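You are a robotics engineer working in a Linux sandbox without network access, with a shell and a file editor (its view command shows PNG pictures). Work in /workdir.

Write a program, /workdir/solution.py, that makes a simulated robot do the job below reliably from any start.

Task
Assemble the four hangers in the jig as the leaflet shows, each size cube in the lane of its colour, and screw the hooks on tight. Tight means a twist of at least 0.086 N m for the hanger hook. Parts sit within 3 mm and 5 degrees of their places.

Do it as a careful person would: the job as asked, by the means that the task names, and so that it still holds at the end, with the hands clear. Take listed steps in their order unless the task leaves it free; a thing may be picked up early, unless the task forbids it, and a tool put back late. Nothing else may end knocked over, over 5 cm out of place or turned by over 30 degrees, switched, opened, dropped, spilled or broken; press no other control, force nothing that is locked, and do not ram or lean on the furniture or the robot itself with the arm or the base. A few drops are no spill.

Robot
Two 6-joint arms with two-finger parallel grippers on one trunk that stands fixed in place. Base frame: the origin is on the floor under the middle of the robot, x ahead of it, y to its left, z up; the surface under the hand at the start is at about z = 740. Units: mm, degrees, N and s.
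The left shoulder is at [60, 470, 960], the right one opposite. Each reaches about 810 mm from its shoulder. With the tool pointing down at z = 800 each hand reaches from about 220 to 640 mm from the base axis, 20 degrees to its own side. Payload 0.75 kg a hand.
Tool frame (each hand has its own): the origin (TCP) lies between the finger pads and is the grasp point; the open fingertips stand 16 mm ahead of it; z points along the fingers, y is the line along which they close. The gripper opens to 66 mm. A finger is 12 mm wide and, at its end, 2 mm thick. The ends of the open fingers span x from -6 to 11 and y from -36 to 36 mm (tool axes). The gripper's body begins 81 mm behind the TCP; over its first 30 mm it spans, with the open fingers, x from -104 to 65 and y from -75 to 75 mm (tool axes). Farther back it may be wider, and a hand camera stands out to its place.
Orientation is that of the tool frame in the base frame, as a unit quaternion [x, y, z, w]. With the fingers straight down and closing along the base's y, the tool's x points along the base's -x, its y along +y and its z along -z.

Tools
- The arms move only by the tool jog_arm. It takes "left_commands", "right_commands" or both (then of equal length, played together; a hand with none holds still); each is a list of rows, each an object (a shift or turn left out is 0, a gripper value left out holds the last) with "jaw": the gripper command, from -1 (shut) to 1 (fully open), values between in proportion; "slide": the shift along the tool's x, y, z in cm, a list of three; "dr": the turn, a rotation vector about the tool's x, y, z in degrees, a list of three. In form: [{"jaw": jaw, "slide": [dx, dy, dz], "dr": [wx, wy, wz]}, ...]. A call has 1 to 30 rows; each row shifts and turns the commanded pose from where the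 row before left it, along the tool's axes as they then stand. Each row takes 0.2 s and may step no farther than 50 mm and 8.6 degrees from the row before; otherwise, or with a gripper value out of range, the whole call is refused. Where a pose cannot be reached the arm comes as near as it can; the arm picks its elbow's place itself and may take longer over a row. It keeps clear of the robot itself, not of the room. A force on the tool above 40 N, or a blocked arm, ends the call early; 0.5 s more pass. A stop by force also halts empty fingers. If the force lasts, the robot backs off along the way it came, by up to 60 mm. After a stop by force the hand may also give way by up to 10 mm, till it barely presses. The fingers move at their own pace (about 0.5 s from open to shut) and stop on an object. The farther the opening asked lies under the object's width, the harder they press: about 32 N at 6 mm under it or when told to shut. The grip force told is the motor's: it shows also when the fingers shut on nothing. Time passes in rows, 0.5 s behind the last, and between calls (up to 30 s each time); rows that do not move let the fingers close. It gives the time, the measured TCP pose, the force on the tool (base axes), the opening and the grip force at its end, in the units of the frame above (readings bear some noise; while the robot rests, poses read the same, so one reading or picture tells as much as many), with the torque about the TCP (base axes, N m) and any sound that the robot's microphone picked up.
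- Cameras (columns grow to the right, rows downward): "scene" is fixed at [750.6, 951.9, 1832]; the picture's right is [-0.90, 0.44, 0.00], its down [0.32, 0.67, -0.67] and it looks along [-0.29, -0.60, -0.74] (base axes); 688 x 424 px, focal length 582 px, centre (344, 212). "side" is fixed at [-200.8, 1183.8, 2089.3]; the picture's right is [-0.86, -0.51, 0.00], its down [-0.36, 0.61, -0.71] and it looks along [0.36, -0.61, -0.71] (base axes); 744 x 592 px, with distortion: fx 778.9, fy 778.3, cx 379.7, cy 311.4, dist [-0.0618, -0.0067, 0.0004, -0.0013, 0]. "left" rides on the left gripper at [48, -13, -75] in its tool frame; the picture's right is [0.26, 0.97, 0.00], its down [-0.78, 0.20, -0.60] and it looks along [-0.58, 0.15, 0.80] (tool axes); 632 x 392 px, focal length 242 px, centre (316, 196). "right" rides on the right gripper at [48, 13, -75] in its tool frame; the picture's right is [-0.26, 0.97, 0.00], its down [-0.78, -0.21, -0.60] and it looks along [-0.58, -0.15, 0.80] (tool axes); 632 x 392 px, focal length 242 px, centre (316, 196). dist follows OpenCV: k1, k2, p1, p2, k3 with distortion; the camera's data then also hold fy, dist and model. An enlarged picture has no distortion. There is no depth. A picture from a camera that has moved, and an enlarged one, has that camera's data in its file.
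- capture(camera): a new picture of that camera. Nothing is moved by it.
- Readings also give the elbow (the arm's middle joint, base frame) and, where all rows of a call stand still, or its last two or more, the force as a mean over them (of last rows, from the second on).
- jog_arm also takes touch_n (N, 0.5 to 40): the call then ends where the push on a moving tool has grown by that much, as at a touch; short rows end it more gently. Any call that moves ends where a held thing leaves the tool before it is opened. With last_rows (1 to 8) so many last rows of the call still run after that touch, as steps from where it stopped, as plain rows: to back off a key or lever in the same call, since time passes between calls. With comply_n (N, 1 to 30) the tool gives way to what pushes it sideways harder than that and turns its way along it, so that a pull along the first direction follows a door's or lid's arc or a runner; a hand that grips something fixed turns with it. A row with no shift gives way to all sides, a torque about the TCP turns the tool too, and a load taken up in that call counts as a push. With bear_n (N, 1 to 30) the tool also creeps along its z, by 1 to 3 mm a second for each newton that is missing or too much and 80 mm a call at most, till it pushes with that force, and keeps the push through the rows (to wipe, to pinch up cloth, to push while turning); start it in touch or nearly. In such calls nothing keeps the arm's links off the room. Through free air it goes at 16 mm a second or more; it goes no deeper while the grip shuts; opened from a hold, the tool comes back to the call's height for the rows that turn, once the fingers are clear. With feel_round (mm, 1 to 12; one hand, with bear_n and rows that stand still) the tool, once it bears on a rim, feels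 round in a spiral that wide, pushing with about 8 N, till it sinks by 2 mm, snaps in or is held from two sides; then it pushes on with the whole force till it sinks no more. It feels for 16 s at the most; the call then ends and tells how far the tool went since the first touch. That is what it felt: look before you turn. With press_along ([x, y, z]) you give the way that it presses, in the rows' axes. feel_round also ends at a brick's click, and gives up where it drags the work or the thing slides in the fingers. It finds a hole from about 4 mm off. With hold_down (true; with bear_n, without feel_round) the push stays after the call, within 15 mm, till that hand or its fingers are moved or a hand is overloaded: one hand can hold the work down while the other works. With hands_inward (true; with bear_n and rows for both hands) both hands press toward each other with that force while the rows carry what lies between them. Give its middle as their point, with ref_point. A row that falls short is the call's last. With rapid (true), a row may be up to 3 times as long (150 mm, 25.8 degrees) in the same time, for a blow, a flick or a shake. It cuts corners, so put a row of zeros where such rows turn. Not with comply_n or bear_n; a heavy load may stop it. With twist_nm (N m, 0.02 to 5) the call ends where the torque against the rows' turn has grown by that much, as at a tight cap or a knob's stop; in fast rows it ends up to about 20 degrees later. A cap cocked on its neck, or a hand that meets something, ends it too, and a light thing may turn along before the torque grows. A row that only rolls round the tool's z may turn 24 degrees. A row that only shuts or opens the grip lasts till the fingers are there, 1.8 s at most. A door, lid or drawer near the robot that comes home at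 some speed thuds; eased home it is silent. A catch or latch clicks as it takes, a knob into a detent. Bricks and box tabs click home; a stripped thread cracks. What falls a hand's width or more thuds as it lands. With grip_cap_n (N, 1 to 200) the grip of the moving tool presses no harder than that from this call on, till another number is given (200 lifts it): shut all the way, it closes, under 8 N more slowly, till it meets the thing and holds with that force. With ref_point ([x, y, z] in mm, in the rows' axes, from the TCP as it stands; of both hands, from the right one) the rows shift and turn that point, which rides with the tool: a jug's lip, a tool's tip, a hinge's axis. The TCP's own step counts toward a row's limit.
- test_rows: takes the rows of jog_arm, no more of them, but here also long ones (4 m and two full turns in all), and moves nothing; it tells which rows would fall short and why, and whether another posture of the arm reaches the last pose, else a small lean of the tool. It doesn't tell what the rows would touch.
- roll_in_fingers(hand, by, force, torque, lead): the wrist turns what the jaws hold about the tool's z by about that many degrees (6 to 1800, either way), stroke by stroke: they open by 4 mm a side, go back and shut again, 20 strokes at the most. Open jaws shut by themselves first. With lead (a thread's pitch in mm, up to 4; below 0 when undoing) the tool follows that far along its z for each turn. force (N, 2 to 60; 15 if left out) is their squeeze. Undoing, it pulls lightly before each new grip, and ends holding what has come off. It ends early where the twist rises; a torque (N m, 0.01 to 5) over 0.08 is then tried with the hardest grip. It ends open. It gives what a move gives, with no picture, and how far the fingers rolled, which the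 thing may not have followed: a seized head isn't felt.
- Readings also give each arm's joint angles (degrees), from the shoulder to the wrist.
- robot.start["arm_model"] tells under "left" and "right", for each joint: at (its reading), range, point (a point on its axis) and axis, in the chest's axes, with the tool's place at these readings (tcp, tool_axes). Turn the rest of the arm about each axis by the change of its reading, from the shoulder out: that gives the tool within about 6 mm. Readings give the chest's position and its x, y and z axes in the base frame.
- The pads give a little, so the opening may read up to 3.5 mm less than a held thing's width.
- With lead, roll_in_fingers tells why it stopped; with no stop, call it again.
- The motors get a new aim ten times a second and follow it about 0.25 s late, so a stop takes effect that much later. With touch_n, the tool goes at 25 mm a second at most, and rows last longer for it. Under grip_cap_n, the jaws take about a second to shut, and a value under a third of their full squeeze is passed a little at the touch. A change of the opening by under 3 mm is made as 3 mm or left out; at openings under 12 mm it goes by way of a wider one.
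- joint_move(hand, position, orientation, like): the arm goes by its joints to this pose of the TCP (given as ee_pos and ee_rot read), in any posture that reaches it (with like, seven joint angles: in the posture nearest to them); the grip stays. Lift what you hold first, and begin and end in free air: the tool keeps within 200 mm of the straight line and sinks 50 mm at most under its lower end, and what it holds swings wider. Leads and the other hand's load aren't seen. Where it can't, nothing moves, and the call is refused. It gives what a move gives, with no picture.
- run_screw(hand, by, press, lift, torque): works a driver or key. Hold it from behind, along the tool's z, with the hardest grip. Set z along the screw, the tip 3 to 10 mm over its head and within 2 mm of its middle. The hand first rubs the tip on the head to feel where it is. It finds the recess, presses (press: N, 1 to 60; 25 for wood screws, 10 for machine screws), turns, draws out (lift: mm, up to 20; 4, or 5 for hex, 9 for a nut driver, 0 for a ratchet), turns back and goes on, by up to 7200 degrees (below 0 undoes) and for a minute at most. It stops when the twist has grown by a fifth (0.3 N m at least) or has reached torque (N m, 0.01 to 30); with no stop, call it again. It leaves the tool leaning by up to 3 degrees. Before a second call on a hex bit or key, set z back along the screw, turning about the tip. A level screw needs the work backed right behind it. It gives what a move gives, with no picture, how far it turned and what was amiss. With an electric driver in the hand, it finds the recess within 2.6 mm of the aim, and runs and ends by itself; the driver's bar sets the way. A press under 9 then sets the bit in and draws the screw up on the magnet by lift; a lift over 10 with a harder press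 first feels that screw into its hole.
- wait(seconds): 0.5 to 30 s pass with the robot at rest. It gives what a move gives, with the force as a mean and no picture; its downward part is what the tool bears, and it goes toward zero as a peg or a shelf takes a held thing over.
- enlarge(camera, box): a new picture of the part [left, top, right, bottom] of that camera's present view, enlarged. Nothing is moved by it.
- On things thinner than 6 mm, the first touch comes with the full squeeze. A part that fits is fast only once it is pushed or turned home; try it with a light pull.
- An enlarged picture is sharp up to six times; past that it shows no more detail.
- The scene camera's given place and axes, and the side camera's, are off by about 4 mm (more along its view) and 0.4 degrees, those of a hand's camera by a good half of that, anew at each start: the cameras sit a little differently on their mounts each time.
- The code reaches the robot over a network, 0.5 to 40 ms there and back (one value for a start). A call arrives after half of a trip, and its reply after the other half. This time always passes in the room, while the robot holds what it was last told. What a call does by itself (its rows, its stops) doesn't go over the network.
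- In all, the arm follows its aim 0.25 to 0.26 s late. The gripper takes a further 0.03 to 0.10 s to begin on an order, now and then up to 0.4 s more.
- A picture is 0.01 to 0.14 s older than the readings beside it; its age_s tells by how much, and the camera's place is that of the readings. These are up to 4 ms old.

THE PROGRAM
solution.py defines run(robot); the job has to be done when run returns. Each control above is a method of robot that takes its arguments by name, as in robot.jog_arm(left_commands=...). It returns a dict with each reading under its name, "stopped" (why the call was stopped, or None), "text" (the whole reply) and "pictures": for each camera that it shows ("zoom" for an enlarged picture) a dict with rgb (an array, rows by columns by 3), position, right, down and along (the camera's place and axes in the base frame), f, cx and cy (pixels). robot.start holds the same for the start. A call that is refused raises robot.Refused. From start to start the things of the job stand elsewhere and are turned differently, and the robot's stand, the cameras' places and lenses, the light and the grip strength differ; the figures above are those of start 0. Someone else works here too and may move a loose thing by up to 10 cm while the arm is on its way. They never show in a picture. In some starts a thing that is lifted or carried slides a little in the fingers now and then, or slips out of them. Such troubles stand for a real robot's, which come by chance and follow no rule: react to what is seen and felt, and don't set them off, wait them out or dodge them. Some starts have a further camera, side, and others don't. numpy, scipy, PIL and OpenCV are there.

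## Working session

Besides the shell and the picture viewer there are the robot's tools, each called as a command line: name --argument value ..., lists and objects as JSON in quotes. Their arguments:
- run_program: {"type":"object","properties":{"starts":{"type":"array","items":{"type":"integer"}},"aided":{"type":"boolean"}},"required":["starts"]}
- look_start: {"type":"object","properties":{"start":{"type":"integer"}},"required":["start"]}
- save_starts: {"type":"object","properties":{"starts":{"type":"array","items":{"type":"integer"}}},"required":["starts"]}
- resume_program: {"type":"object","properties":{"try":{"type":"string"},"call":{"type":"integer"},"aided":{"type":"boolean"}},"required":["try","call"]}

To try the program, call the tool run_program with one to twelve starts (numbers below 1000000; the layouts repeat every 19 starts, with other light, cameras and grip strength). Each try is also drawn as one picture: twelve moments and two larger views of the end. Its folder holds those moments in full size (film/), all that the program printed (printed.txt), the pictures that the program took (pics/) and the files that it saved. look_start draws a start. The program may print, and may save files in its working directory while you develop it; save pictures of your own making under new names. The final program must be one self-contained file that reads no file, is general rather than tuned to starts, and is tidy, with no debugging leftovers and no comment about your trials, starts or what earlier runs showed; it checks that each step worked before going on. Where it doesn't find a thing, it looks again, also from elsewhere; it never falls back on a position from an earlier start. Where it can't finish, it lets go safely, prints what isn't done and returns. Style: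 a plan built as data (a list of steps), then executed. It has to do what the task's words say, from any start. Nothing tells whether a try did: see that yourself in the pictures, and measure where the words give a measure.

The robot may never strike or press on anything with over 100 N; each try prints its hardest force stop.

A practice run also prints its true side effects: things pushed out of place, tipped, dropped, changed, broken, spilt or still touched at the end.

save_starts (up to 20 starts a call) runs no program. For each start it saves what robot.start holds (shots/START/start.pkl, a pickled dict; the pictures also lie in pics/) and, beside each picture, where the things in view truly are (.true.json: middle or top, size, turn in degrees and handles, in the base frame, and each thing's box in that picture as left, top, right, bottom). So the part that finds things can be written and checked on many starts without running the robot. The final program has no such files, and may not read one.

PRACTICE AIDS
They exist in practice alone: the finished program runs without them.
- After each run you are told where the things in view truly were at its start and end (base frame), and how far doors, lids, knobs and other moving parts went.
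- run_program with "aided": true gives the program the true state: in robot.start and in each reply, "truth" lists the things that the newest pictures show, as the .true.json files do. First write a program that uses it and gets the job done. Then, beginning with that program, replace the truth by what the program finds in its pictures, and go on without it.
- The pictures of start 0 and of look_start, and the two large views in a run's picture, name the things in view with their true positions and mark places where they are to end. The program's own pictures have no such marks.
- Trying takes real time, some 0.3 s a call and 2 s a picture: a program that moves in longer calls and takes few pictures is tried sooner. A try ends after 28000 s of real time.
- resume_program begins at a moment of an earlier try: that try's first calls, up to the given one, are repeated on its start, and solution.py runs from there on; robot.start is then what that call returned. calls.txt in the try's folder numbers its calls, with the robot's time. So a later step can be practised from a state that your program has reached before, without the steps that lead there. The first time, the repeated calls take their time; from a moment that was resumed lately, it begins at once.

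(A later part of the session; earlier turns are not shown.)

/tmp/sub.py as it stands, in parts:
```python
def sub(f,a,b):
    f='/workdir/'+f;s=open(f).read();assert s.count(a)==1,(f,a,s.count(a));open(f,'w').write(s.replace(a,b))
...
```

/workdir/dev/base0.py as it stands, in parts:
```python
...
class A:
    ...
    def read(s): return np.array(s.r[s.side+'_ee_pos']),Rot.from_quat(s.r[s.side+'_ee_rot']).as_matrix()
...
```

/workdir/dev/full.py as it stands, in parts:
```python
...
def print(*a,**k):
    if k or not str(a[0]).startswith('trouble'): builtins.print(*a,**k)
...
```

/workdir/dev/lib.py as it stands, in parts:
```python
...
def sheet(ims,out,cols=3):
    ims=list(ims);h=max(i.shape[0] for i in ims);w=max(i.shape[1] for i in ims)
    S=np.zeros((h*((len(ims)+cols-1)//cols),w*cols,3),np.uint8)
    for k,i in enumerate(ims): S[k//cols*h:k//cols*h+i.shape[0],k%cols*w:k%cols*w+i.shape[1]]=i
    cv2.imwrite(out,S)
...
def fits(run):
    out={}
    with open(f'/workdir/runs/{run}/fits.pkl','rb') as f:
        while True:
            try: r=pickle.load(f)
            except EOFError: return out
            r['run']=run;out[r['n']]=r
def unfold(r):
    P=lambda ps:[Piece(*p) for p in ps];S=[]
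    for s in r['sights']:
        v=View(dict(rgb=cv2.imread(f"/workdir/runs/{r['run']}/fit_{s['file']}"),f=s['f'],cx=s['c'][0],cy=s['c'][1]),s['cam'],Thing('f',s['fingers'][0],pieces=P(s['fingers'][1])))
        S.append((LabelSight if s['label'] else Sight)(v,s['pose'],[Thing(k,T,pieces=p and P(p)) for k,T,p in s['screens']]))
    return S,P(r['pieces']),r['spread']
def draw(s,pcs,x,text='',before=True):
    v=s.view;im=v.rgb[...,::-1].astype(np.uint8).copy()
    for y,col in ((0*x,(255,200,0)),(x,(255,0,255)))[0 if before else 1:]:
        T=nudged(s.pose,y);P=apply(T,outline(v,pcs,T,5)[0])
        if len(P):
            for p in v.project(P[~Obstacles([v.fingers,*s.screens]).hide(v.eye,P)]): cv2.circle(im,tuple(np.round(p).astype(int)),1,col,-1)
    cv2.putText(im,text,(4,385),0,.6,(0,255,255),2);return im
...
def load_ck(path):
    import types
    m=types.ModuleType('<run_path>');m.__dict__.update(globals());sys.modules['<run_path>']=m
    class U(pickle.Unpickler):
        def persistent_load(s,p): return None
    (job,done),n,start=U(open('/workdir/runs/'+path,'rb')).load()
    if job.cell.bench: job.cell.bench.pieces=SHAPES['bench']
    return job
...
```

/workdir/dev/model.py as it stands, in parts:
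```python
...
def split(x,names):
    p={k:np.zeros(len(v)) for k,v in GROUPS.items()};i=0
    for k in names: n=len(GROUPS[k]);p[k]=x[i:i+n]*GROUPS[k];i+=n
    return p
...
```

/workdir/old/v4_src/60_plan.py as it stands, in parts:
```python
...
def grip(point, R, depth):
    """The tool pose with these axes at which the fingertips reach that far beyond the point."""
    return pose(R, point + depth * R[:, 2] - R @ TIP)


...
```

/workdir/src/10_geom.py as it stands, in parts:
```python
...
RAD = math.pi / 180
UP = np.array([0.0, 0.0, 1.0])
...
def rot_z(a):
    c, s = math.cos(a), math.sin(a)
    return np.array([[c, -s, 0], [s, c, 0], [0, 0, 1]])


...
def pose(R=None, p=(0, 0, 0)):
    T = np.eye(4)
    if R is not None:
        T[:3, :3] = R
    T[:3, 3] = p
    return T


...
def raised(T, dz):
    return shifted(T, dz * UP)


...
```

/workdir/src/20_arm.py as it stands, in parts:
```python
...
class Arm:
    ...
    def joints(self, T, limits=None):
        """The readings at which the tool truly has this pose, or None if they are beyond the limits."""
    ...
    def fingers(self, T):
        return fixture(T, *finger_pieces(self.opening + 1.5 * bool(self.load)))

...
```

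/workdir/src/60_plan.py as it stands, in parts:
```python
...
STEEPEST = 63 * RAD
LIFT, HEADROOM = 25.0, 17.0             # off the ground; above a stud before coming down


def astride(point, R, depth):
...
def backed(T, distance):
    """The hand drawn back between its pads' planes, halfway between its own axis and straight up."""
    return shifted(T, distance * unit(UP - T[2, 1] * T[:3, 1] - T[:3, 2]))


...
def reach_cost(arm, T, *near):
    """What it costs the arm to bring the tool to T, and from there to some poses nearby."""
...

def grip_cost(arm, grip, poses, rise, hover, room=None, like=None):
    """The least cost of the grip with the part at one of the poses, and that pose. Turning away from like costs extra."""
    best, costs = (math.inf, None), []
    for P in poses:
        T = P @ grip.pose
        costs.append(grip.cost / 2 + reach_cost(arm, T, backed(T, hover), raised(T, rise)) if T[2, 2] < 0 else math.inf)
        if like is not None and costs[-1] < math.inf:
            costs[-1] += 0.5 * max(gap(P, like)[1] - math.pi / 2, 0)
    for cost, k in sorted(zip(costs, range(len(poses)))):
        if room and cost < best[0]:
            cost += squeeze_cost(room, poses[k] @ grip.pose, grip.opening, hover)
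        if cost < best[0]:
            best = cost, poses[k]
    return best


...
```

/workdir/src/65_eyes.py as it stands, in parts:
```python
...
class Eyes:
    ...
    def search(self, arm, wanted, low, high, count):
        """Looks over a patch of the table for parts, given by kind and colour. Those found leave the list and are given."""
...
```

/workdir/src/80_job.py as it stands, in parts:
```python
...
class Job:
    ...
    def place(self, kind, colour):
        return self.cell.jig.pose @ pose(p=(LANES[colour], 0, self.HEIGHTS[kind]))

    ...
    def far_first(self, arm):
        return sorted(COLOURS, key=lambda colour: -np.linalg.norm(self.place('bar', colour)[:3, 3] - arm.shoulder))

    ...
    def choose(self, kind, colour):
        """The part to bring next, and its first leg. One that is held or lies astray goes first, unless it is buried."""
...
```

```bash
cd /workdir; grep -n "TROUBLE" runs/054_start400/log.txt | cut -c1-160; awk '$2>=236 && $2<=300' runs/054_start400/log.txt | cut -c1-170 | head -70; sed -n 125,244p src/30_sight.py
```

```text
106:  345  242 f147 TROUBLE the left arm was stopped: stopped in row 8 (left hand): the held thing left the tool; the commanded pose is now the measured one
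132:  387  267 f166 TROUBLE freeing the bar slipped out of the fingers
158:  453  294 f189 TROUBLE no grip takes the bar to its place
185:  518  322 f212 TROUBLE no grip takes the bar to its place
212:  582  350 f235 TROUBLE no grip takes the bar to its place
239:  645  378 f258 TROUBLE no grip takes the bar to its place
266:  708  406 f281 TROUBLE no grip takes the bar to its place
293:  774  434 f304 TROUBLE no grip takes the bar to its place
  338  236 f143    measure bar [-0.13  0.06 -0.44] [-0.06  0.42 -0.07] 0.8 665 
  342  241 f147    hold bar [ 0.45 -0.06  0.04] [-0.2   0.04  0.01] 0.81 0.82 703 3.7 
  345  242 f147 TROUBLE the left arm was stopped: stopped in row 8 (left hand): the held thing left the tool; the commanded pose is now the measured one
  350  248 f147    tour 73 0.74 [ 298.79  268.76 1042.  ]
  353  250 f147    tour 73 0.64 [168.45 378.61 986.61]
  356  252 f147    tour 73 0.5 [ 478.79  358.76 1042.  ]
  360  254 f147    tour 73 0.62 [ 388.79  178.76 1042.  ]
  363  256 f147    tour 73 0.64 [227.33 413.39 986.61]
  367  258 f147    tour 73 0.68 [190.72 310.58 986.61]
  369  260 f149    still there cube 0.71 81
  369  260 f153    still there yoke 0.72 117
  369  260 f154    still there yoke 0.65 115
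  369  260 f155    still there yoke 0.58 97
  369  260 f159      guess 2.58 [378.89 285.85 769.45] [ 0.66 -0.   -0.75]
  369  260 f160    stray bar [377.75 287.1  762.28] 0.7 564
  369  260 f160      guess 2.57 [386.74 286.56 769.35] [-0.63 -0.   -0.78]
  369  260 f161    stray bar [385.28 284.89 765.88] 0.67 553
  369  260 f161      guess 2.55 [381.45 286.69 769.06] [ 0.24 -0.01 -0.97]
  369  260 f162    stray bar [383.99 284.44 764.54] 0.76 546
  369  260 f162      guess 2.54 [380.77 286.56 768.9 ] [ 0.39  0.   -0.92]
  369  260 f163    stray bar [383.5  282.39 763.71] 0.71 546
  369  260 f163      guess 2.53 [385.3  286.84 769.38] [-0.19 -0.   -0.98]
  369  260 f164    stray bar [384.11 286.43 764.7 ] 0.75 543
  375  261 f164    tour 83 0.66 [244.53 364.29 939.39]
  377  263 f164    tour 83 0.66 [383.97 284.42 997.88]
  382  265 f164    tour 83 0.65 [355.53 442.58 939.39]
  387  267 f166    examine bar [384.17 286.4  764.39] [ 0.03  0.   -1.  ] 0.76 445
  387  267 f166 TROUBLE freeing the bar slipped out of the fingers
  391  269 f166    tour 38 0.59 [ 307.36 -189.53 1000.81]
  395  271 f168    jig seen [-0.01 -0.1  -0.18] [ 0.06 -0.01 -0.13] 0.8 122
  395  271 f168    tour 38 0.61 [ 287.4   -50.47 1042.01]
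  398  273 f170    jig seen [-0.23 -0.6  -0.1 ] [ 0.01  0.05 -0.07] 0.84 146
  398  273 f170    jig [415.27 -17.04 766.2 ] 0.30833784129650316
  416  275 f170    tour 72 0.77 [ 294.17  286.4  1042.  ]
  419  277 f170    tour 72 0.48 [ 474.17  286.4  1042.  ]
  422  279 f170    tour 72 0.56 [220.4  423.68 986.61]
  427  281 f170    tour 72 0.57 [183.33 325.9  986.61]
  429  283 f170    tour 72 0.64 [ 384.17  196.4  1042.  ]
  432  285 f170    tour 72 0.46 [ 474.17  376.4  1042.  ]
  436  287 f182      guess 2.51 [384.52 286.4  770.21] [-0.11 -0.02 -0.99]
  436  287 f183    stray bar [384.65 287.51 764.43] 0.78 439
  436  287 f183      guess 2.48 [383.23 286.44 768.25] [ 0.08  0.   -1.  ]
  436  287 f184    stray bar [384.21 286.88 764.39] 0.77 439
  436  287 f184      guess 2.47 [387.32 286.63 769.18] [-0.58 -0.01 -0.81]
  436  287 f185    stray bar [387.13 284.63 764.19] 0.7 436
  436  287 f185      guess 2.46 [383.54 284.27 767.85] [ 0.23  0.   -0.97]
  436  287 f186    stray bar [383.94 283.73 764.31] 0.74 438
  436  287 f186      guess 2.45 [386.35 304.19 768.73] [-0.33  0.03 -0.95]
  436  287 f187    stray bar [384.98 306.57 764.5 ] 0.73 463
  443  288 f187    tour 82 0.66 [383.56 287.56 997.82]
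  445  290 f187    tour 82 0.66 [269.22 244.62 893.36]
  449  292 f187    tour 82 0.66 [361.13 407.61 893.36]
  453  294 f189    examine bar [384.34 287.57 763.9 ] [ 0.02  0.   -1.  ] 0.83 463
  453  294 f189 TROUBLE no grip takes the bar to its place
  458  297 f189    tour 38 0.59 [ 307.26 -189.84 1000.81]
  461  299 f191    jig seen [0.26 0.16 0.14] [0.05 0.02 0.09] 0.78 104
  461  299 f191    tour 38 0.63 [ 287.34  -50.82 1042.01]
        ends = np.cumsum(lengths)
        marks = np.arange(spacing / 2, ends[-1], spacing)
        k = np.searchsorted(ends, marks)
        outward = unit(np.cross(b - eye, a - eye))
        points = b[k] + ((ends[k] - marks) / lengths[k])[:, None] * (a[k] - b[k]) + piece.radius * outward[k]
        shown = view.shows(view.project(apply(T, points)), 4)
        rims.append((piece, outward, points[shown], unit(along[k][shown, ::-1] * (1, -1)), outward[k][shown]))
    found = [(np.zeros((0, 3)), np.zeros((0, 2)), np.zeros(0, str))]
    for piece, _, points, normals, away in rims:
        probes = points - eye + away * np.linalg.norm(points - eye, axis=1, keepdims=True) * 1.5 / view.f
        free = np.ones(len(points), bool)
        for other, outward, *_ in rims:
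            if other is not piece and other.paint == piece.paint and len(outward) > 2:
                free &= (probes @ outward.T).max(1, initial=-math.inf) > other.radius
        found.append((points[free], normals[free], np.full(free.sum(), piece.paint)))
    return [np.concatenate(column) for column in zip(*found)]


def steps_across(view, pixels, normals, paints, reach):
    """The best few steps in the picture along each normal, within reach (pixels): their offsets and strengths."""
    stride = float(np.clip(round(np.median(reach) / 25), 1, 3))
    count = math.ceil(min(reach.max() / stride, 70)) + 8
    offsets = np.arange(-count, count + 1) * stride
    lines = pixels[:, None] + offsets[:, None] * normals[:, None]
    sideways = 1.5 * stride * normals[:, None, ::-1] * (1, -1)
    rgb = sum(sample(view.blurred(0.6 * stride), lines + k * sideways) for k in (-1, 0, 1)) / 3
    shade = shades(rgb)
    jump = np.linalg.norm(np.roll(shade, 1, 1) - np.roll(shade, -1, 1), axis=2)
    strength = jump ** 2 / (jump ** 2 + 0.2 ** 2)
    within, without = np.roll(rgb, 3, 1), np.roll(rgb, -3, 1)
    for paint in set(paints):
        rows = paints == paint
        if paint == 'wood' or paint in COLOURS:
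            strength[rows] *= 0.1 + 0.9 * likeness(within[rows], paint) * (1 - 0.7 * likeness(without[rows], paint))
        elif paint == 'hole':
            strength[rows] *= 1.5 * ramp(shades(without[rows])[..., 0] - shades(within[rows])[..., 0], 0, 1)
        elif paint != 'cone':
            beyond = np.max([np.roll(jump[rows], -k, 1) for k in (4, 5, 6, 7)], axis=0)
            strength[rows] *= 1 - 0.75 * ramp(beyond / (jump[rows] + 0.1), 0.3, 1)
    light = (rgb / 255) ** 1.4 * 255        # the scale on which a blurred edge is steepest at its true place
    jump = np.linalg.norm(np.roll(light, 1, 1) - np.roll(light, -1, 1), axis=2)
    before, after = np.roll(jump, 1, 1), np.roll(jump, -1, 1)
    strength *= (jump > before) & (jump >= after) & (abs(offsets) <= np.minimum(reach, offsets[-9])[:, None]) & view.shows(lines, 3)
    offsets = offsets + stride * np.clip(0.5 * (after - before) / (2 * jump - before - after + 1e-6), -0.5, 0.5)
    best = np.argsort(-strength, axis=1)[:, :STEPS]
    return np.take_along_axis(offsets, best, 1), np.take_along_axis(strength, best, 1)


@dataclass
class Sight:
    """A view, the pose at which a thing is expected in it, and what may stand in front of the thing."""
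    view: View
    pose: np.ndarray
    screens: tuple = ()

    def evidence(self, pieces, x, doubt):
        """For each point of the outline: how it moves with a nudge, where it is found, how surely, and how sharply."""
        view, T = self.view, nudged(self.pose, x)
        points, normals, paints = outline(view, pieces, T)
        shown = ~Obstacles([view.fingers, *self.screens]).hide(view.eye, apply(T, points))
        points, normals, paints = points[shown], normals[shown], paints[shown]
        if not len(points):
            return np.zeros((0, 6)), np.zeros((0, STEPS)), np.zeros((0, STEPS)), np.zeros(0)
        J = slopes(lambda y: (view.project(apply(nudged(self.pose, y), points)) * normals).sum(1), x)
        sharp = np.maximum(0.6, 0.11 * view.f / view.depth(apply(T, points)))
        reach = 2.5 * np.sqrt(((J @ doubt) * J).sum(1)) + 3 * sharp
        offsets, strengths = steps_across(view, view.project(apply(T, points)), normals, paints, reach)
        return J, offsets + (J @ x)[:, None], strengths, sharp


@dataclass
class Fit:
    nudge: np.ndarray       # of the expected pose
    weight: np.ndarray      # its inverse covariance, from the pictures alone
    agreeing: float         # points of the outline that were found
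    sought: int
    score: float            # how likely the fit is, on a log scale, for each point sought

    @property
    def share(self):
        return self.agreeing / max(self.sought, 1)


def track(sights, pieces, spread, tries=48):
    """Fits the pieces to their outlines in the sights. The spread (mm, degrees; own axes) tells how far off they may be."""
    spread = np.array(spread) * [1, 1, 1, RAD, RAD, RAD]
    prior, doubt, x = np.diag(spread ** -2.0), np.diag(spread ** 2), np.zeros(6)
    draws = np.random.default_rng(0).normal(size=(tries, 6))
    draws[0] = 0
    for shrink, count in ((0.09, tries), (0.1, tries // 3), (1, 1)):
        J, found, strengths, sharp = map(np.concatenate, zip(*[sight.evidence(pieces, x, doubt) for sight in sights]))
        if len(J) < 8:
            return Fit(np.zeros(6), np.zeros((6, 6)), 0, len(J), -math.inf)
        xs = x + draws[:count] @ np.linalg.cholesky(doubt).T
        wide = np.sqrt(((J @ doubt) * J).sum(1))
        products = (J[:, :, None] * J[:, None]).reshape(-1, 36)
        for share in np.r_[0.4 * 0.75 ** np.arange(9), 0, 0, 0]:
            scale = np.hypot(sharp, share * wide)
            near = strengths * np.exp(-0.5 * ((found - (xs @ J.T)[..., None]) / scale[:, None]) ** 2)
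            total = near.sum(2) + 0.12
            trust = near / (total * 4 * scale ** 2)[..., None]
            weights = (trust.sum(2) @ products).reshape(-1, 6, 6)
            xs = np.linalg.solve(weights + prior, ((trust * found).sum(2) @ J)[..., None])[..., 0]
        scores = np.log(total).sum(1) - 2 * ((xs @ prior) * xs).sum(1)
        best = np.argmax(scores)
        x, doubt = xs[best], doubt * shrink
    return Fit(x, weights[best], float((1 - 0.12 / total[best]).sum()), len(J), scores[best] / len(J))


def blobs(view, colour, z):
    """Middle and area, on the level plane at z, of each whole blob of a colour."""
    masks = [(view.tint(colour) > level).astype(np.uint8) for level in (0.18, 0.27, 0.36, 0.45)]
    found = []
    for contour in [c for mask in masks for c in cv2.findContours(mask, cv2.RETR_EXTERNAL, cv2.CHAIN_APPROX_NONE)[0]]:
        if len(contour) >= 8 and view.shows(contour[:, 0], 1).all():
            moments = cv2.moments(view.hit(cv2.convexHull(contour)[:, 0], z)[:, :2].astype(np.float32))
            if moments['m00'] > 1:
                found.append((np.array([moments['m10'] / moments['m00'], moments['m01'] / moments['m00'], z]),
                              moments['m00']))
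    return found
```

```bash
cd /workdir; cat > /tmp/a1.py <<'E'
exec(open('/workdir/dev/lib.py').read())
F=fits('054_start400')
r=F[166];S,pcs,sp=unfold(r)
ims=[draw(s,pcs,r['nudge'],'166',False) for s in S]
r=F[189];S,pcs,sp=unfold(r)
ims+=[draw(s,pcs,r['nudge'],'189',False) for s in S]
sheet(ims,'/tmp/s.png',3)
E
python3 /tmp/a1.py
```

```text
(no output)
```

View /tmp/s.png

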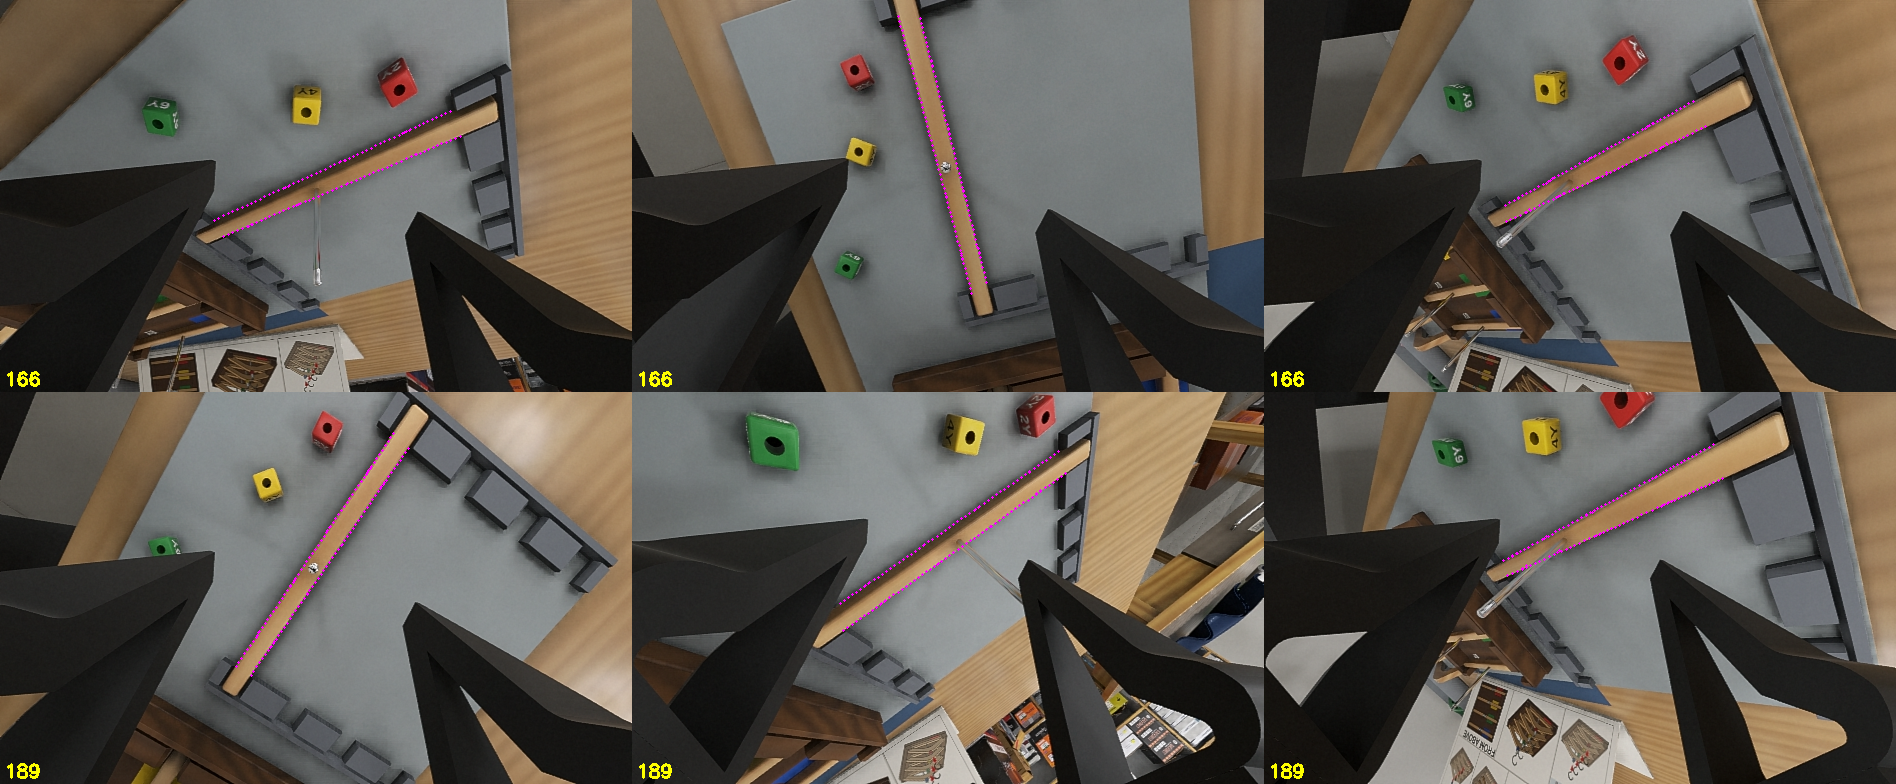

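```bash
cd /workdir; cat src/20_arm.py; sed -n 110,189p src/15_shapes.py
```

```text
# ---------------------------------------------------------------- the arms

class Arm:
    """One arm. Joint vectors are readings; poses are true ones, as far as the arm is calibrated."""

    JOINTS = [0, 1, 3, 4, 5, 6]
    KNEE, LEAST_WRIST = (14 * RAD, 154 * RAD), 5 * RAD
    SPARE = np.array([(3, -3), (3, -1.3), (10, -3), (3, -3), (7, -3), (3, -3)]) * RAD

    def __init__(self, robot, side):
        self.robot, self.side = robot, side
        model = robot.start['arm_model'][side]
        points = np.array(model['point'])[self.JOINTS]
        upper = points[2] - points[1]
        self.sense = model['axis'][0][2]
        self.shoulder = points[1] + np.round(robot.start['chest position'])
        self.upper = np.linalg.norm(upper)
        self.bend = math.atan2((rot_z(self.sense * model['at'][0] * RAD).T @ upper)[0], upper[2]) - model['at'][1] * RAD
        self.fore = np.linalg.norm(points[4] - points[2])
        self.fore_points = np.concatenate([ring(42, z, 8) for z in np.linspace(0, self.fore + 30, 12)])
        self.hand = np.linalg.norm(model['tcp'] - points[4])
        self.range = (np.array(model['range'])[self.JOINTS] + (2, -2)) * RAD
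        self.range[1, 1] += 1.8 * RAD
        self.range[2], self.range[4, 0] = self.KNEE, self.LEAST_WRIST
        self.limits = self.range + self.SPARE       # plans keep within these
        self.errors = np.zeros(15)      # of the joints' zeros (6), the shoulder's place (3), the camera's mount (6)
        self.note(robot.start)
        self.whole_view = robot.start['pictures'][side]
        self.mount = inv(self.links(self.q)[2]) @ camera_pose(self.whole_view)
        self.aim = self.q - self.slack(self.q)[0]       # what the motors were last told
        self.wish = self.q.copy()                       # where that was meant to bring the joints
        self.drift = np.zeros(6)
        self.load = self.grip = None                    # the part in the fingers, and how it was meant to be held
        self.source = None                              # the pose from which it was lifted, unless it was handed over
        self.slipped = False
        self.grasp = self.hold = np.eye(4)              # its pose in the tool frame: when it was taken, and now
        self.gains = white_balance(View(self.whole_view, self.tcp @ self.lens, self.fingers(self.tcp)))

    def links(self, q):
        """Elbow, wrist and tool pose of the ideal arm."""
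        base = rot_z(self.sense * q[0])
        elbow = self.shoulder + base @ rot_y(q[1] + self.bend)[:, 2] * self.upper
        fore = base @ rot_y(q[1] + q[2])
        wrist = elbow + fore[:, 2] * self.fore
        R = fore @ rot_z(self.sense * q[3]) @ rot_y(q[4]) @ rot_z(self.sense * q[5])
        return elbow, wrist, pose(R, wrist + R[:, 2] * self.hand)

    def tool(self, q, errors=None):
        errors = self.errors if errors is None else errors
        return shifted(self.links(q + errors[:6])[2], errors[6:9])

    @property
    def tcp(self):
        return self.tool(self.q)

    @property
    def lens(self):
        """The hand camera's pose in the tool frame."""
        return nudged(self.mount, self.errors[9:])

    def joints(self, T, limits=None):
        """The readings at which the tool truly has this pose, or None if they are beyond the limits."""
        low, high = (self.limits if limits is None else limits).T
        w = T[:3, 3] - T[:3, 2] * self.hand - self.shoulder - self.errors[6:9]
        c = (w @ w - self.upper ** 2 - self.fore ** 2) / (2 * self.upper * self.fore)
        if abs(c) > 1:
            return None
        knee, heading = math.acos(c), math.atan2(w[1], w[0])
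        lift = (math.atan2(math.hypot(w[0], w[1]), w[2])
                - math.atan2(self.fore * math.sin(knee), self.upper + self.fore * c))
        M = (rot_z(heading) @ rot_y(lift + knee)).T @ T[:3, :3]
        q = np.array([self.sense * heading, lift - self.bend, knee + self.bend,
                      self.sense * math.atan2(M[1, 2], M[0, 2]), math.acos(min(1.0, M[2, 2])),
                      self.sense * math.atan2(M[2, 1], -M[2, 0])]) - self.errors[:6]
        return q if np.all((q > low) & (q < high)) else None

    def posture(self, T):
        q = self.joints(T, self.range)
        if q is None:
            raise Trouble(f'the {self.side} arm does not reach')
        return q

    def bearing(self, point):
        return math.atan2(point[1] - self.shoulder[1], point[0] - self.shoulder[0])

    def slack(self, q):
        """How far the joints sag from their aim, and how far friction makes them trail it."""
        lever = math.sin(q[1] + self.bend) + 0.6 * math.sin(q[1] + q[2])
        return (np.array([0, lever, 0.35, 0, 0.1, 0]) * RAD,
                np.array([0.17, 0.25 + 0.52 * lever, 0.38, 0.05, 0.08, 0]) * RAD)

    def note(self, reply):
        """Takes in a reply. The rounded joint angles are sharpened with the tool's and the elbow's readings."""
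        read = {key[len(self.side) + 1:]: value for key, value in reply.items() if key.startswith(self.side)}
        rough = np.array(read['joint angles'])[self.JOINTS] * RAD
        axes = Rotation.from_quat(read['ee_rot']).as_matrix()

        def misfit(q):
            elbow, _, T = self.links(q)
            return np.r_[(q - rough) / (0.04 * RAD), (T[:3, 3] - read['ee_pos']) / 0.06,
                         (elbow - read['elbow']) / 0.15, rotvec(axes.T @ T[:3, :3]) / (0.05 * RAD)]

        self.q = rough - np.linalg.lstsq(slopes(misfit, rough), misfit(rough), rcond=None)[0]
        self.opening = read['finger_gap']
        self.force, self.moment = np.array(read['ft_force']), np.array(read['moment'])

    def rows(self, path):
        """Rows that take the joints along the path, with sag and friction allowed for."""
        rows = []
        for q in path:
            sag, friction = self.slack(q)
            aim = q - sag + friction * np.clip((q - self.wish) / (0.04 * RAD), -1, 1) - self.drift
            length, angle = gap(self.links(self.aim)[2], self.links(aim)[2])
            for step in np.linspace(self.aim, aim, 2 + int(max(length / 45, angle / (8 * RAD))))[1:]:
                move = inv(self.links(self.aim)[2]) @ self.links(step)[2]
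                rows.append({'slide': (move[:3, 3] / 10).tolist(), 'dr': (rotvec(move[:3, :3]) / RAD).tolist()})
                self.aim = step
            self.wish = np.array(q)
        return rows

    def play(self, rows, **options):
        for first in range(0, len(rows), 30):
            try:
                reply = self.robot.jog_arm(**{self.side + '_commands': rows[first:first + 30]}, **options)
                self.note(reply)
                fault = reply['stopped'] or 'out of reach' in reply['text'] and 'it fell short'
                if 'out of reach' in reply['text']: log('   SHORTFALL', [l for l in reply['text'].split('\n') if 'out of reach' in l], self.q / RAD)
            except self.robot.Refused as refusal:
                fault = str(refusal)
            if fault:
                self.aim, self.wish = self.q - self.slack(self.q)[0], self.q.copy()
                self.slipped |= 'left the tool' in fault
                raise Trouble(f'the {self.side} arm was stopped: {fault}')

    def follow(self, path, learn=0.0, rest=0):
        """Moves along the path. In free air, a share of the miss is learnt for the next move."""
        self.wish = self.q.copy()
        self.play(self.rows(path) + [{}] * rest)
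        self.drift += learn * (self.q - self.wish)

    def travel(self, path):
        self.drift[:] = 0
        self.follow(path, rest=2)

    def straight(self, start, goal, step=10.0):
        length, angle = gap(start, goal)
        return [self.posture(between(start, goal, share)) for share in eased(max(length / step, angle / (5 * RAD)))]

    def glide(self, goal, step=10.0, learn=0.0, rest=0):
        self.follow(self.straight(self.tcp, goal, step), learn, rest)

    def settle(self, goal, within=0.6, point=(0, 0, 0)):
        """Homes in on the goal, in free air, till a point of the tool frame is that near its place sideways."""
        for _ in range(4):
            self.glide(goal, learn=0.3)
            miss = apply(self.tcp, point) - apply(goal, point)
            if np.linalg.norm(miss[:2]) < within and abs(miss[2]) < 2 * within:
                break

    def poise(self, goal):
        """Homes in on the goal, and takes the strain off the joints, so that the fingertips stay there when they are shaken."""
        self.settle(goal, 1.0, TIP)
        self.glide(self.tcp)

    def spin(self, angles, **options):
        """Rolls the last joint alone, by one angle a row. Tells whether it got there without a stop."""
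        reply = self.robot.jog_arm(**{self.side + '_commands': [{'dr': [0, 0, a / RAD]} for a in angles]}, **options)
        self.note(reply)
        self.aim[5] += self.sense * sum(angles)
        if reply['stopped']:
            self.aim = self.q - self.slack(self.q)[0]
        return not reply['stopped']

    @property
    def twist(self):
        """The torque against a roll that does up a screw."""
        return -self.moment @ self.tcp[:3, 2]

    def jaws(self, opening, **options):
        self.play([{'jaw': float(np.clip(opening / 33 - 1, -1, 1))}], **options)

    def lifted(self, q, rise):
        """The joints for a hand that much higher, drawn in as far as the reach demands."""
        T = raised(self.tool(q), rise)
        inward = -rot_z(self.bearing(T[:3, 3] - T[:3, 2] * self.hand))[:, 0]
        options = (self.joints(shifted(T, back * inward)) for back in range(0, 200, 10))
        return next((option for option in options if option is not None), None)

    def strain(self, q):
        """How awkward a posture is: zero in mid range, growing towards the limits and the stretched arm."""
        room = np.minimum(q - self.limits[:, 0], self.limits[:, 1] - q) / RAD
        return float((np.maximum(1 - room / [10, 12, 24, 50, 20, 25], 0) ** 2).sum())

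    def points(self, T, opening=None):
        """Points on the hand at pose T: as it is, with what it holds; or else empty and that far open."""
        points = hand_points(round(self.opening if opening is None else opening))
        if opening is None and self.load:
            points = np.r_[points, apply(self.hold, part_points(self.load.kind))]
        return apply(T, points)

    def forearm(self, q):
        """A frame at the elbow, with its z towards the wrist."""
        elbow, wrist, _ = self.links(q + self.errors[:6])
        return pose(swing(UP, wrist - elbow), elbow + self.errors[6:9])

    def bulk(self, q):
        """Points on the forearm, the hand and what it holds."""
        return np.r_[apply(self.forearm(q), self.fore_points), self.points(self.tool(q))]

    def fingers(self, T):
        return fixture(T, *finger_pieces(self.opening + 1.5 * bool(self.load)))

    def body(self):
        """The forearm and the hand as they stand."""
        return [fixture(self.forearm(self.q), box((-42, 42), (-42, 42), (0, self.fore + 40))), self.fingers(self.tcp),
                fixture(self.tcp, *[box(*spans) for spans in HAND_BOXES])]

    def carried(self):
        return [Thing(self.load.kind, self.tcp @ self.hold)] if self.load else []

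    def reset_aim(self):
        """Tells the motors their aim outright, which rows alone cannot. Only in free air."""
        self.aim, self.drift = self.q - self.slack(self.q)[0], np.zeros(6)
        T = self.links(self.aim)[2]
        self.note(self.robot.joint_move(hand=self.side, position=T[:3, 3].tolist(),
                                        orientation=Rotation.from_matrix(T[:3, :3]).as_quat().tolist()))

@lru_cache(None)
def hand_points(opening):
    """Points on the fingers and on the body of a hand, in the tool frame."""
    fingers = [(x, side * (opening / 2 + y), 16 - back) for side in (-1, 1)
               for back in (0, 4, 9, 15, 22, 30, 40, 52, 64, 76, 88)
               for x in np.linspace(*finger_section(back)[0], 3 + back // 12) for y in finger_section(back)[1]]
    return np.r_[fingers, HAND_BODY]


HAND_BOXES = [((-24, 26), (-78, 78), (-114, -79)), ((28, 67), (-25, 25), (-96, -72)),
              ((-106, -40), (-24, 24), (-135, -79)), ((-38, 38), (-34, 34), (-235, -130))]
HAND_BODY = np.concatenate([grid(*spans, spacing) for spans, spacing in zip(HAND_BOXES, (17, 14, 24, 26))])


@lru_cache(None)
def part_points(kind):
    """Points on a part, in its own frame."""
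    points = []
    for piece in SHAPES[kind]:
        low, high = piece.corners.min(0) - piece.radius, piece.corners.max(0) + piece.radius
        points.append(piece.corners if kind in ('yoke', 'hook') else grid(*zip(low, high), 16))
    return np.unique(np.concatenate(points), axis=0)


@dataclass(eq=False)
class Thing:
    kind: str
    pose: np.ndarray
    colour: str = ''
    pieces: list = None
    astray: bool = False        # it has fallen or been moved, and may lie anyhow

    def __post_init__(self):
        self.pieces = self.pieces or (cube_pieces(self.colour) if self.colour else SHAPES[self.kind])

    @property
    def place(self):
        return self.pose[:3, 3]


def fixture(T, *pieces):
    return Thing('fixture', T, pieces=list(pieces))


class Obstacles:
    """The boxes round the pieces of some things."""

    def __init__(self, things):
        found = [(thing.pose, piece.corners.min(0) - piece.radius, piece.corners.max(0) + piece.radius)
                 for thing in things for piece in thing.pieces]
        self.axes = np.array([T[:3, :3] for T, _, _ in found])
        self.middles = np.array([apply(T, (low + high) / 2) for T, low, high in found])
        self.halves = np.array([(high - low) / 2 for _, low, high in found])

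    def local(self, points, chosen=slice(None)):
        return (points[None] - self.middles[chosen, None]) @ self.axes[chosen]

    def distances(self, points, enough=40.0):
        """How far each point is from the nearest box; below zero if it is inside."""
        low, high = points.min(0) - enough, points.max(0) + enough
        spans = np.einsum('bij,bj->bi', abs(self.axes), self.halves)
        near = ((self.middles + spans > low) & (self.middles - spans < high)).all(1)
        beyond = abs(self.local(points, near)) - self.halves[near, None]
        return (np.linalg.norm(np.maximum(beyond, 0), axis=2) + np.minimum(beyond.max(2), 0)).min(0, initial=enough)

    def clearance(self, points, enough=40.0):
        return self.distances(points, enough).min()

    def passage(self, eye, points):
        """Where the lines from the eye to the points enter and leave each box, as shares of their lengths."""
        start = self.local(eye[None])
        way = self.local(points) - start + 1e-9
        a, b = (-self.halves[:, None] - start) / way, (self.halves[:, None] - start) / way
        return np.minimum(a, b).max(2), np.maximum(a, b).min(2)

    def hide(self, eye, points):
        """Which of the points cannot be seen from the eye."""
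        enter, leave = self.passage(eye, points)
        return ((enter < leave) & (leave > 0) & (enter < 1 - 2 / np.linalg.norm(points - eye, axis=1))).any(0)
```

```bash
cd /workdir; awk '$2>=75 && $2<=160' runs/054_start401/log.txt | cut -c1-170 | grep -v tour | head -60
```

```text
  142   77 f79    hold bar [ 0.99  0.44 -0.44] [ 0.47 -0.44  5.86] 0.76 0.76 333 3.5 
  150   81 f81    jig seen [ 0.03 -0.31  0.27] [ 0.02 -0.14 -0.21] 0.87 135
  154   85 f83    jig seen [ 0.34  0.43 -0.16] [-0.16  0.01 -0.24] 0.87 152
  154   87 f84    watch [-1.27  1.66  2.68] [-0.24 -0.11  0.65] 0.76 527
  169   96 f86    jig seen [-0.14  0.02  0.41] [ 0.03 -0.06  0.  ] 0.87 104
  172  100 f88    jig seen [-0.18  1.23 -1.16] [-0.01  0.04  0.11] 0.85 90
  172  102 f89    watch [ 0.33 -0.04 -2.81] [ 0.1  -0.15  0.6 ] 0.77 403
  172  102 f89    half 10.093618033100604 11.957158006333394
  172  102 f89 TROUBLE the left arm does not reach
  178  107 f93    hold bar [ 1.67  0.36 -0.44] [ 0.28 -0.89  6.38] 0.77 0.77 342 4.0 
  189  112 f97    hold bar [ 1.24  0.15 -0.47] [-0.23  0.05  5.5 ] 0.72 0.72 345 4.0 
  195  117 f97    down 9.7 [-0.91  1.04  9.68] [-1.2  1.9 -0.1]
  196  118 f97    down 0.7 [-0.45 -0.59  1.19] [-2.   1.5  1.9]
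  197  119 f97    down -3 [ 1.13 -0.68  0.3 ] [0.3 0.4 3.9]
  211  126 f99    jig seen [-0.41 -0.95  0.22] [ 0.01 -0.02  0.08] 0.88 185
  214  128 f101    jig seen [ 0.93 -1.17  0.49] [-0.04 -0.03  0.18] 0.88 180
  214  128 f101    jig [480.73 -55.61 766.2 ] -90.09158901582092
  214  128 f101 bar blue: left from [441.77 281.59 753.04] to [ 480.57 -160.61  766.2 ] place tilt 60 60 cost 3.82 
  227  133 f102    measure bar [-0.25 -0.93 -1.08] [-0.16  0.02  0.11] 0.75 283 
  229  136 f103    measure bar [ 0.34  0.4  -0.36] [ 0.04  0.15 -0.12] 0.75 366 
  235  144 f107    hold bar [ 0.78 -0.06 -0.  ] [ 0.08 -0.6   0.81] 0.73 0.73 341 3.5 
  244  148 f111    hold bar [ 0.51  0.25 -0.49] [ 0.42 -0.46  5.74] 0.75 0.75 332 3.5 
  252  152 f113    jig seen [-0.67  0.14  0.71] [ 0.03 -0.09 -0.18] 0.88 152
  257  156 f115    jig seen [-0.26  0.84 -0.32] [-0.17 -0.01 -0.25] 0.86 152
  257  158 f116    watch [-2.36  0.59 -2.99] [-0.1   0.22  0.54] 0.76 528
```

```bash
cd /workdir; ls runs/054_start401/*.pkl; cat /tmp/t5.py; cat /tmp/sub.py; grep -h "^ *[0-9]* *[0-9]* f[0-9]* bar " runs/05*/log.txt runs/04*/log.txt | awk '{print $NF, $0}' | sort -rn | cut -c1-170 | awk '{k=$6$7$14$15$16; if(!(s[k]++)) print}' | head -30; grep -l "bar.* \(slot\|air\) " runs/*/log.txt
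```

```text
runs/054_start401/ck_bar_blue_t0.pkl
runs/054_start401/ck_bar_blue_t1.pkl
runs/054_start401/ck_bar_blue_t2.pkl
runs/054_start401/ck_bar_blue_t3.pkl
runs/054_start401/ck_bar_blue_t4.pkl
runs/054_start401/ck_bar_blue_t5.pkl
runs/054_start401/ck_bar_blue_t6.pkl
runs/054_start401/ck_bar_green.pkl
runs/054_start401/ck_bar_red.pkl
runs/054_start401/ck_bar_yellow.pkl
runs/054_start401/ck_calibrate.pkl
runs/054_start401/ck_cube_green.pkl
runs/054_start401/ck_cube_red.pkl
runs/054_start401/ck_cube_yellow.pkl
runs/054_start401/ck_hook_green.pkl
runs/054_start401/ck_hook_red.pkl
runs/054_start401/ck_hook_yellow.pkl
runs/054_start401/ck_jig.pkl
runs/054_start401/ck_screw_green.pkl
runs/054_start401/ck_screw_red.pkl
runs/054_start401/ck_screw_yellow.pkl
runs/054_start401/ck_survey.pkl
runs/054_start401/ck_yoke_green.pkl
runs/054_start401/ck_yoke_red.pkl
runs/054_start401/ck_yoke_yellow.pkl
runs/054_start401/fits.pkl
runs/054_start401/scouts.pkl
exec(open('/workdir/dev/lib.py').read())
job=load_ck(sys.argv[1]);C=job.cell;kind=sys.argv[2];colour=sys.argv[3]
for part in job.loose(kind,colour):
    if not part.astray: continue
    part.pose=C.rested(part);print(part.pose,C.bench.place,C.jig.place)
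    room=C.scenery(part);rise=C.way_out(part);print('rise',rise)
    how=HANDLING[kind]
    for arm in C.arms:
        for name,grips,poses in(('fine',how.grips,[part.pose@A for A in how.alike]),('rough',rough_grips(part,room),[part.pose])):
            a=[grip_cost(arm,g,poses,0,0)[0] for g in grips];b=[grip_cost(arm,g,poses,rise,how.hover)[0] for g in grips];c=[grip_cost(arm,g,poses,rise,how.hover,room)[0] for g in grips]
            print(arm.side,name,len(grips),[int(np.isfinite(x).sum()) for x in(a,b,c)],min(c,default=None))
    t=time.time();leg=first_leg(C,part,job.goals(kind,colour),job.stops(part,colour));print(leg and (leg.arm.side,leg.end,leg.cost),time.time()-t)
def sub(f,a,b):
    f='/workdir/'+f;s=open(f).read();assert s.count(a)==1,(f,a,s.count(a));open(f,'w').write(s.replace(a,b))
def cut(f,a,b,new):
    f='/workdir/'+f;s=open(f).read();i=s.index(a);j=s.index(b,i) if b else len(s);open(f,'w').write(s[:i]+new+s[j:])
12   412  255 f82 bar yellow: left from [457.56  25.69 789.82] to [400.   0. 910.] air tilt 15 41 cost 4.1 ROUGH [ -6.46 -22.3    6.  ] 12
3.91   134   74 f78 bar blue: left from [440.71 280.4  752.2 ] to [ 482.03 -161.17  766.2 ] place tilt 60 60 cost 3.91 
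3.82   214  128 f101 bar blue: left from [441.77 281.59 753.04] to [ 480.57 -160.61  766.2 ] place tilt 60 60 cost 3.82 
3.82   114   60 f69 bar blue: left from [442.46 281.19 752.37] to [ 481.01 -160.33  766.2 ] place tilt 60 60 cost 3.82 
3.81   320  200 f137 bar blue: left from [442.72 280.59 754.79] to [ 480.45 -160.69  766.2 ] place tilt 59 60 cost 3.81 
3.8   578  373 f220 bar blue: left from [440.82 281.1  754.43] to [ 480.57 -160.56  766.2 ] place tilt 59 60 cost 3.8 
3.8   404  257 f165 bar blue: left from [441.06 281.2  754.03] to [ 480.52 -160.51  766.2 ] place tilt 59 60 cost 3.8 
3.79   664  434 f247 bar blue: left from [441.13 280.41 754.54] to [ 480.56 -160.45  766.2 ] place tilt 58 60 cost 3.79 
3.79   489  315 f192 bar blue: left from [441.37 281.15 754.17] to [ 480.44 -160.48  766.2 ] place tilt 59 60 cost 3.79 
3.77   122   68 f71 bar blue: left from [440.1  280.13 752.14] to [ 480.93 -160.49  766.2 ] place tilt 60 60 cost 3.77 
3.55   126   65 f78 bar blue: left from [603.87 188.37 752.03] to [ 368.78 -117.75  766.2 ] slot tilt 30 30 cost 3.55 
3.54   116   62 f77 bar blue: left from [604.38 188.24 752.03] to [ 368.38 -117.19  766.2 ] slot tilt 30 30 cost 3.54 
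3.54   112   62 f73 bar blue: left from [603.83 188.28 752.08] to [ 368.05 -116.96  766.2 ] slot tilt 30 30 cost 3.54 
3.51   147   79 f79 bar blue: left from [649.21 235.24 752.34] to [400.59 -63.45 766.2 ] slot tilt 22 23 cost 3.51 
3.5   145   76 f65 bar blue: left from [539.05 235.56 752.4 ] to [399.44 -63.38 766.2 ] slot tilt 22 23 cost 3.5 
3.5   138   74 f69 bar blue: left from [648.75 235.63 752.23] to [399.5  -62.73 766.2 ] slot tilt 22 23 cost 3.5 
3.04   269  163 f120 bar green: left from [439.68 186.73 752.15] to [ 508.32 -116.51  766.2 ] place tilt 52 52 cost 3.04 
3.03   253  159 f119 bar green: left from [439.67 186.55 752.01] to [ 508.67 -116.07  766.2 ] place tilt 53 52 cost 3.03 
3.0   113   62 f77 bar green: left from [438.85 186.97 752.07] to [ 508.01 -115.59  766.2 ] place tilt 52 52 cost 3.0 
2.94   117   67 f77 bar red: left from [552.73 187.29 752.09] to [536.46 -89.48 766.2 ] place tilt 53 52 cost 2.94 
2.68   392  254 f168 bar green: left from [594.54 235.37 752.12] to [540.35 -74.91 766.2 ] place tilt 45 45 cost 2.68 
2.57   123   68 f75 bar red: left from [546.12 187.75 752.51] to [519.76 -86.44 766.2 ] place tilt 45 45 cost 2.57 
2.57   122   71 f77 bar red: left from [546.14 186.87 752.1 ] to [519.25 -86.43 766.2 ] place tilt 45 45 cost 2.57 
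2.46   291  172 f107 bar green: left from [648.44 235.51 752.18] to [538.75 -74.61 766.2 ] place tilt 45 45 cost 2.46 
2.43   144   78 f67 bar green: left from [649.1  235.24 752.22] to [539.33 -73.27 766.2 ] place tilt 45 45 cost 2.43 
2.39   196  112 f103 bar blue: left from [544.64 286.05 752.26] to [558.74 -32.47 766.2 ] place tilt 45 45 cost 2.39 
2.39   110   63 f71 bar blue: left from [599.79 286.72 752.43] to [558.94 -32.38 766.2 ] place tilt 45 45 cost 2.39 
2.39   110   60 f63 bar blue: left from [544.57 285.99 752.03] to [559.4  -32.27 766.2 ] place tilt 45 45 cost 2.39 
2.36   123   61 f63 bar blue: left from [557.43 229.79 752.17] to [526.52 -73.26 766.2 ] place tilt 45 45 cost 2.36 
2.36   117   61 f61 bar blue: left from [502.89 230.04 752.03] to [526.44 -73.43 766.2 ] place tilt 45 45 cost 2.36 
runs/040_start11/log.txt
runs/042_start108/log.txt
runs/042_start111/log.txt
runs/047_start111/log.txt
runs/047_start13/log.txt
runs/049_start203/log.txt
runs/049_start206/log.txt
```

```bash
cd /workdir; cp -r src old/v7_src; cat > /tmp/e.py <<'E'
exec(open('/tmp/sub.py').read())
sub('src/60_plan.py','''def grip_cost(arm, grip, poses, rise, hover, room=None, like=None):
    """The least cost of the grip with the part at one of the poses, and that pose. Turning away from like costs extra."""
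    best, costs = (math.inf, None), []
    for P in poses:
        T = P @ grip.pose
        costs.append(grip.cost / 2 + reach_cost(arm, T, backed(T, hover), raised(T, rise)) if T[2, 2] < 0 else math.inf)
''','''def grip_cost(arm, grip, poses, rise, hover, room=None, like=None):
    """The least cost of the grip with the part at one of the poses, and that pose.

    With like, the part is brought from that pose: turning costs extra, and it may have shifted in the fingers."""
    best, costs = (math.inf, None), []
    for P in poses:
        T = P @ grip.pose
        costs.append(grip.cost / 2 + reach_cost(arm, T, backed(T, hover), raised(T, rise)) if T[2, 2] < 0 else math.inf)
        if like is not None and costs[-1] < math.inf and any(arm.joints(P @ A @ grip.pose, arm.range) is None for A in SHIFTS[grip.stem]):
            costs[-1] += 3
''')
sub('src/60_plan.py','''LIFT, HEADROOM = 25.0, 17.0             # off the ground; above a stud before coming down
''','''LIFT, HEADROOM = 25.0, 17.0             # off the ground; above a stud before coming down
SHIFTS = {stem: [pose(rot_z(side * (9 if stem else 2) * RAD), -6 * UP) for side in (-1, 1)] for stem in (False, True)}
''')
E
python3 /tmp/e.py
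cat > /tmp/a2.py <<'E'
exec(open('/workdir/dev/lib.py').read())
log=lambda *a:None
import re
seen={}
for d in sorted(glob.glob('/workdir/runs/*/ck_jig.pkl'),reverse=True):
    n=int(re.search(r'start(\d+)',d).group(1))%19
    seen.setdefault(n,d)
for n in sorted(seen):
    if n%2!=int(sys.argv[1]): continue
    try: job=load_ck(seen[n].split('runs/')[1])
    except Exception as e: print(n,e);continue
    C=job.cell;out=[]
    for kind,arm in (('bar',C.left),('yoke',C.right),('cube',C.left),('hook',C.right)):
      for colour in job.far_first(arm):
        for _ in range(3):
            leg,part=job.choose(kind,colour)
            out.append(f'{kind[0]}{leg.arm.side[0].upper()}{leg.end[0] if leg.end!="place" else ""}{leg.cost:.1f}')
            part.pose=leg.goal
            if leg.end=='air': break
            if leg.end=='place': break
        part.pose=raised(job.place(kind,colour),0);C.hangers[colour][kind]=part
    print(n,seen[n].split('/')[3],' '.join(out),flush=True)
E
(python3 /tmp/a2.py 0 > /tmp/o0 2>&1 & python3 /tmp/a2.py 1 > /tmp/o1 2>&1; wait); sort -n /tmp/o0 /tmp/o1
```

```text
             ~~~~~~~~~~^^^^^^^^^^^^^
    leg,part=job.choose(kind,colour)
    raise Trouble(f'no grip takes the {kind} to its place')
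  File "/tmp/a2.py", line 16, in <module>
  File "/workdir/src/80_job.py", line 64, in choose
0 042_start95 bL2.4 bL2.1 bL1.9 bL1.6 yR2.1 yR1.6 yR1.5 yR1.5 cL4.3 cL1.8 cL1.6 cL1.5 hR1.8 hR1.6 hR1.5 hR1.5
Traceback (most recent call last):
Trouble: no grip takes the cube to its place
1 054_start400 bL2.1 bL1.7 bL1.5 bL1.5 yR1.7 yR1.7 yR1.5 yR1.5 cL2.3 cL1.6 cL1.5 cL1.5 hR1.8 hR1.6 hR1.5 hR1.6
2 054_start401 bLs3.3 bR1.6 bL2.0 bL1.7 bL1.5 yR2.3 yR1.6 yR1.5 yR1.5 cLg3.0 cR1.5 cL4.0 cLg3.6 cR1.6 cL1.6 hR1.9 hR1.6 hR1.5 hR1.5
4 054_start403 bL2.3 bL2.0 bL1.7 bL1.5 yR3.1 yR1.7 yR1.5 yR1.5 cLg5.9 cR3.1 cLg3.7 cL1.8 cL1.6 cL1.7 hR1.8 hR1.7 hR1.5 hR1.5
6 054_start405 bL2.3 bL1.8 bL1.5 bL1.5 yR2.9 yR1.8 yR1.6 yR2.8 cLg3.8 cL3.0 cL1.8 cL1.5 cLg4.2 cL2.1 hR1.9 hR2.0 hR1.7 hR1.6
8 054_start407 bL2.1 bL1.8 bL1.5 bL1.5 yR1.7 yR1.9 yR1.5 yR1.5 cL2.0 cL1.8 cL1.5 cL1.8 hR1.8 hR1.6 hR1.5 hR1.6
10 054_start409 bL2.3 bL2.1 bL1.7 bL1.5 yR2.2 yR1.8 yR1.6 yR1.5 cLg5.2 cR2.5 cL1.9 cL1.6 cL1.9 hR1.9 hR1.7 hR1.5 hR1.5
12 049_start202 bL1.7 bL1.5 bL1.5 bL1.5 yR2.0 yR1.6 yR1.8 yR1.5 cL1.7 cL1.6 cLg3.6 cL2.0 cL1.5 hR2.1 hR1.6 hR1.6 hR1.6
14 049_start204 bL2.9 bL2.3 bL1.9 bL1.7 yR1.6 yR1.5 yR1.5 yR1.5 cLg3.3 cR1.6 cLg3.5 cR1.5 cLg3.9 cL2.0 cL1.6 hR1.6 hR1.5 hR1.6 hR1.6
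16 049_start206 bLs3.5 bR1.6 bL3.0 bL2.3 bL2.2 yR1.7 yR1.5 yR1.5 yR1.5 cLg3.1 cR1.6 cLg3.1 cR1.5 cL2.8 cL1.7 hR1.7 hR1.5 hR1.5 hR1.5
18 042_start113 bL2.3 bL1.7 bL1.5 bL1.5 yR2.9 yR1.8 yR1.6 yR2.1 cLg3.9 cL2.0 cL1.8 cL1.5 cLg3.4 cL2.1 hR1.9 hR1.9 hR1.7 hR1.6
```

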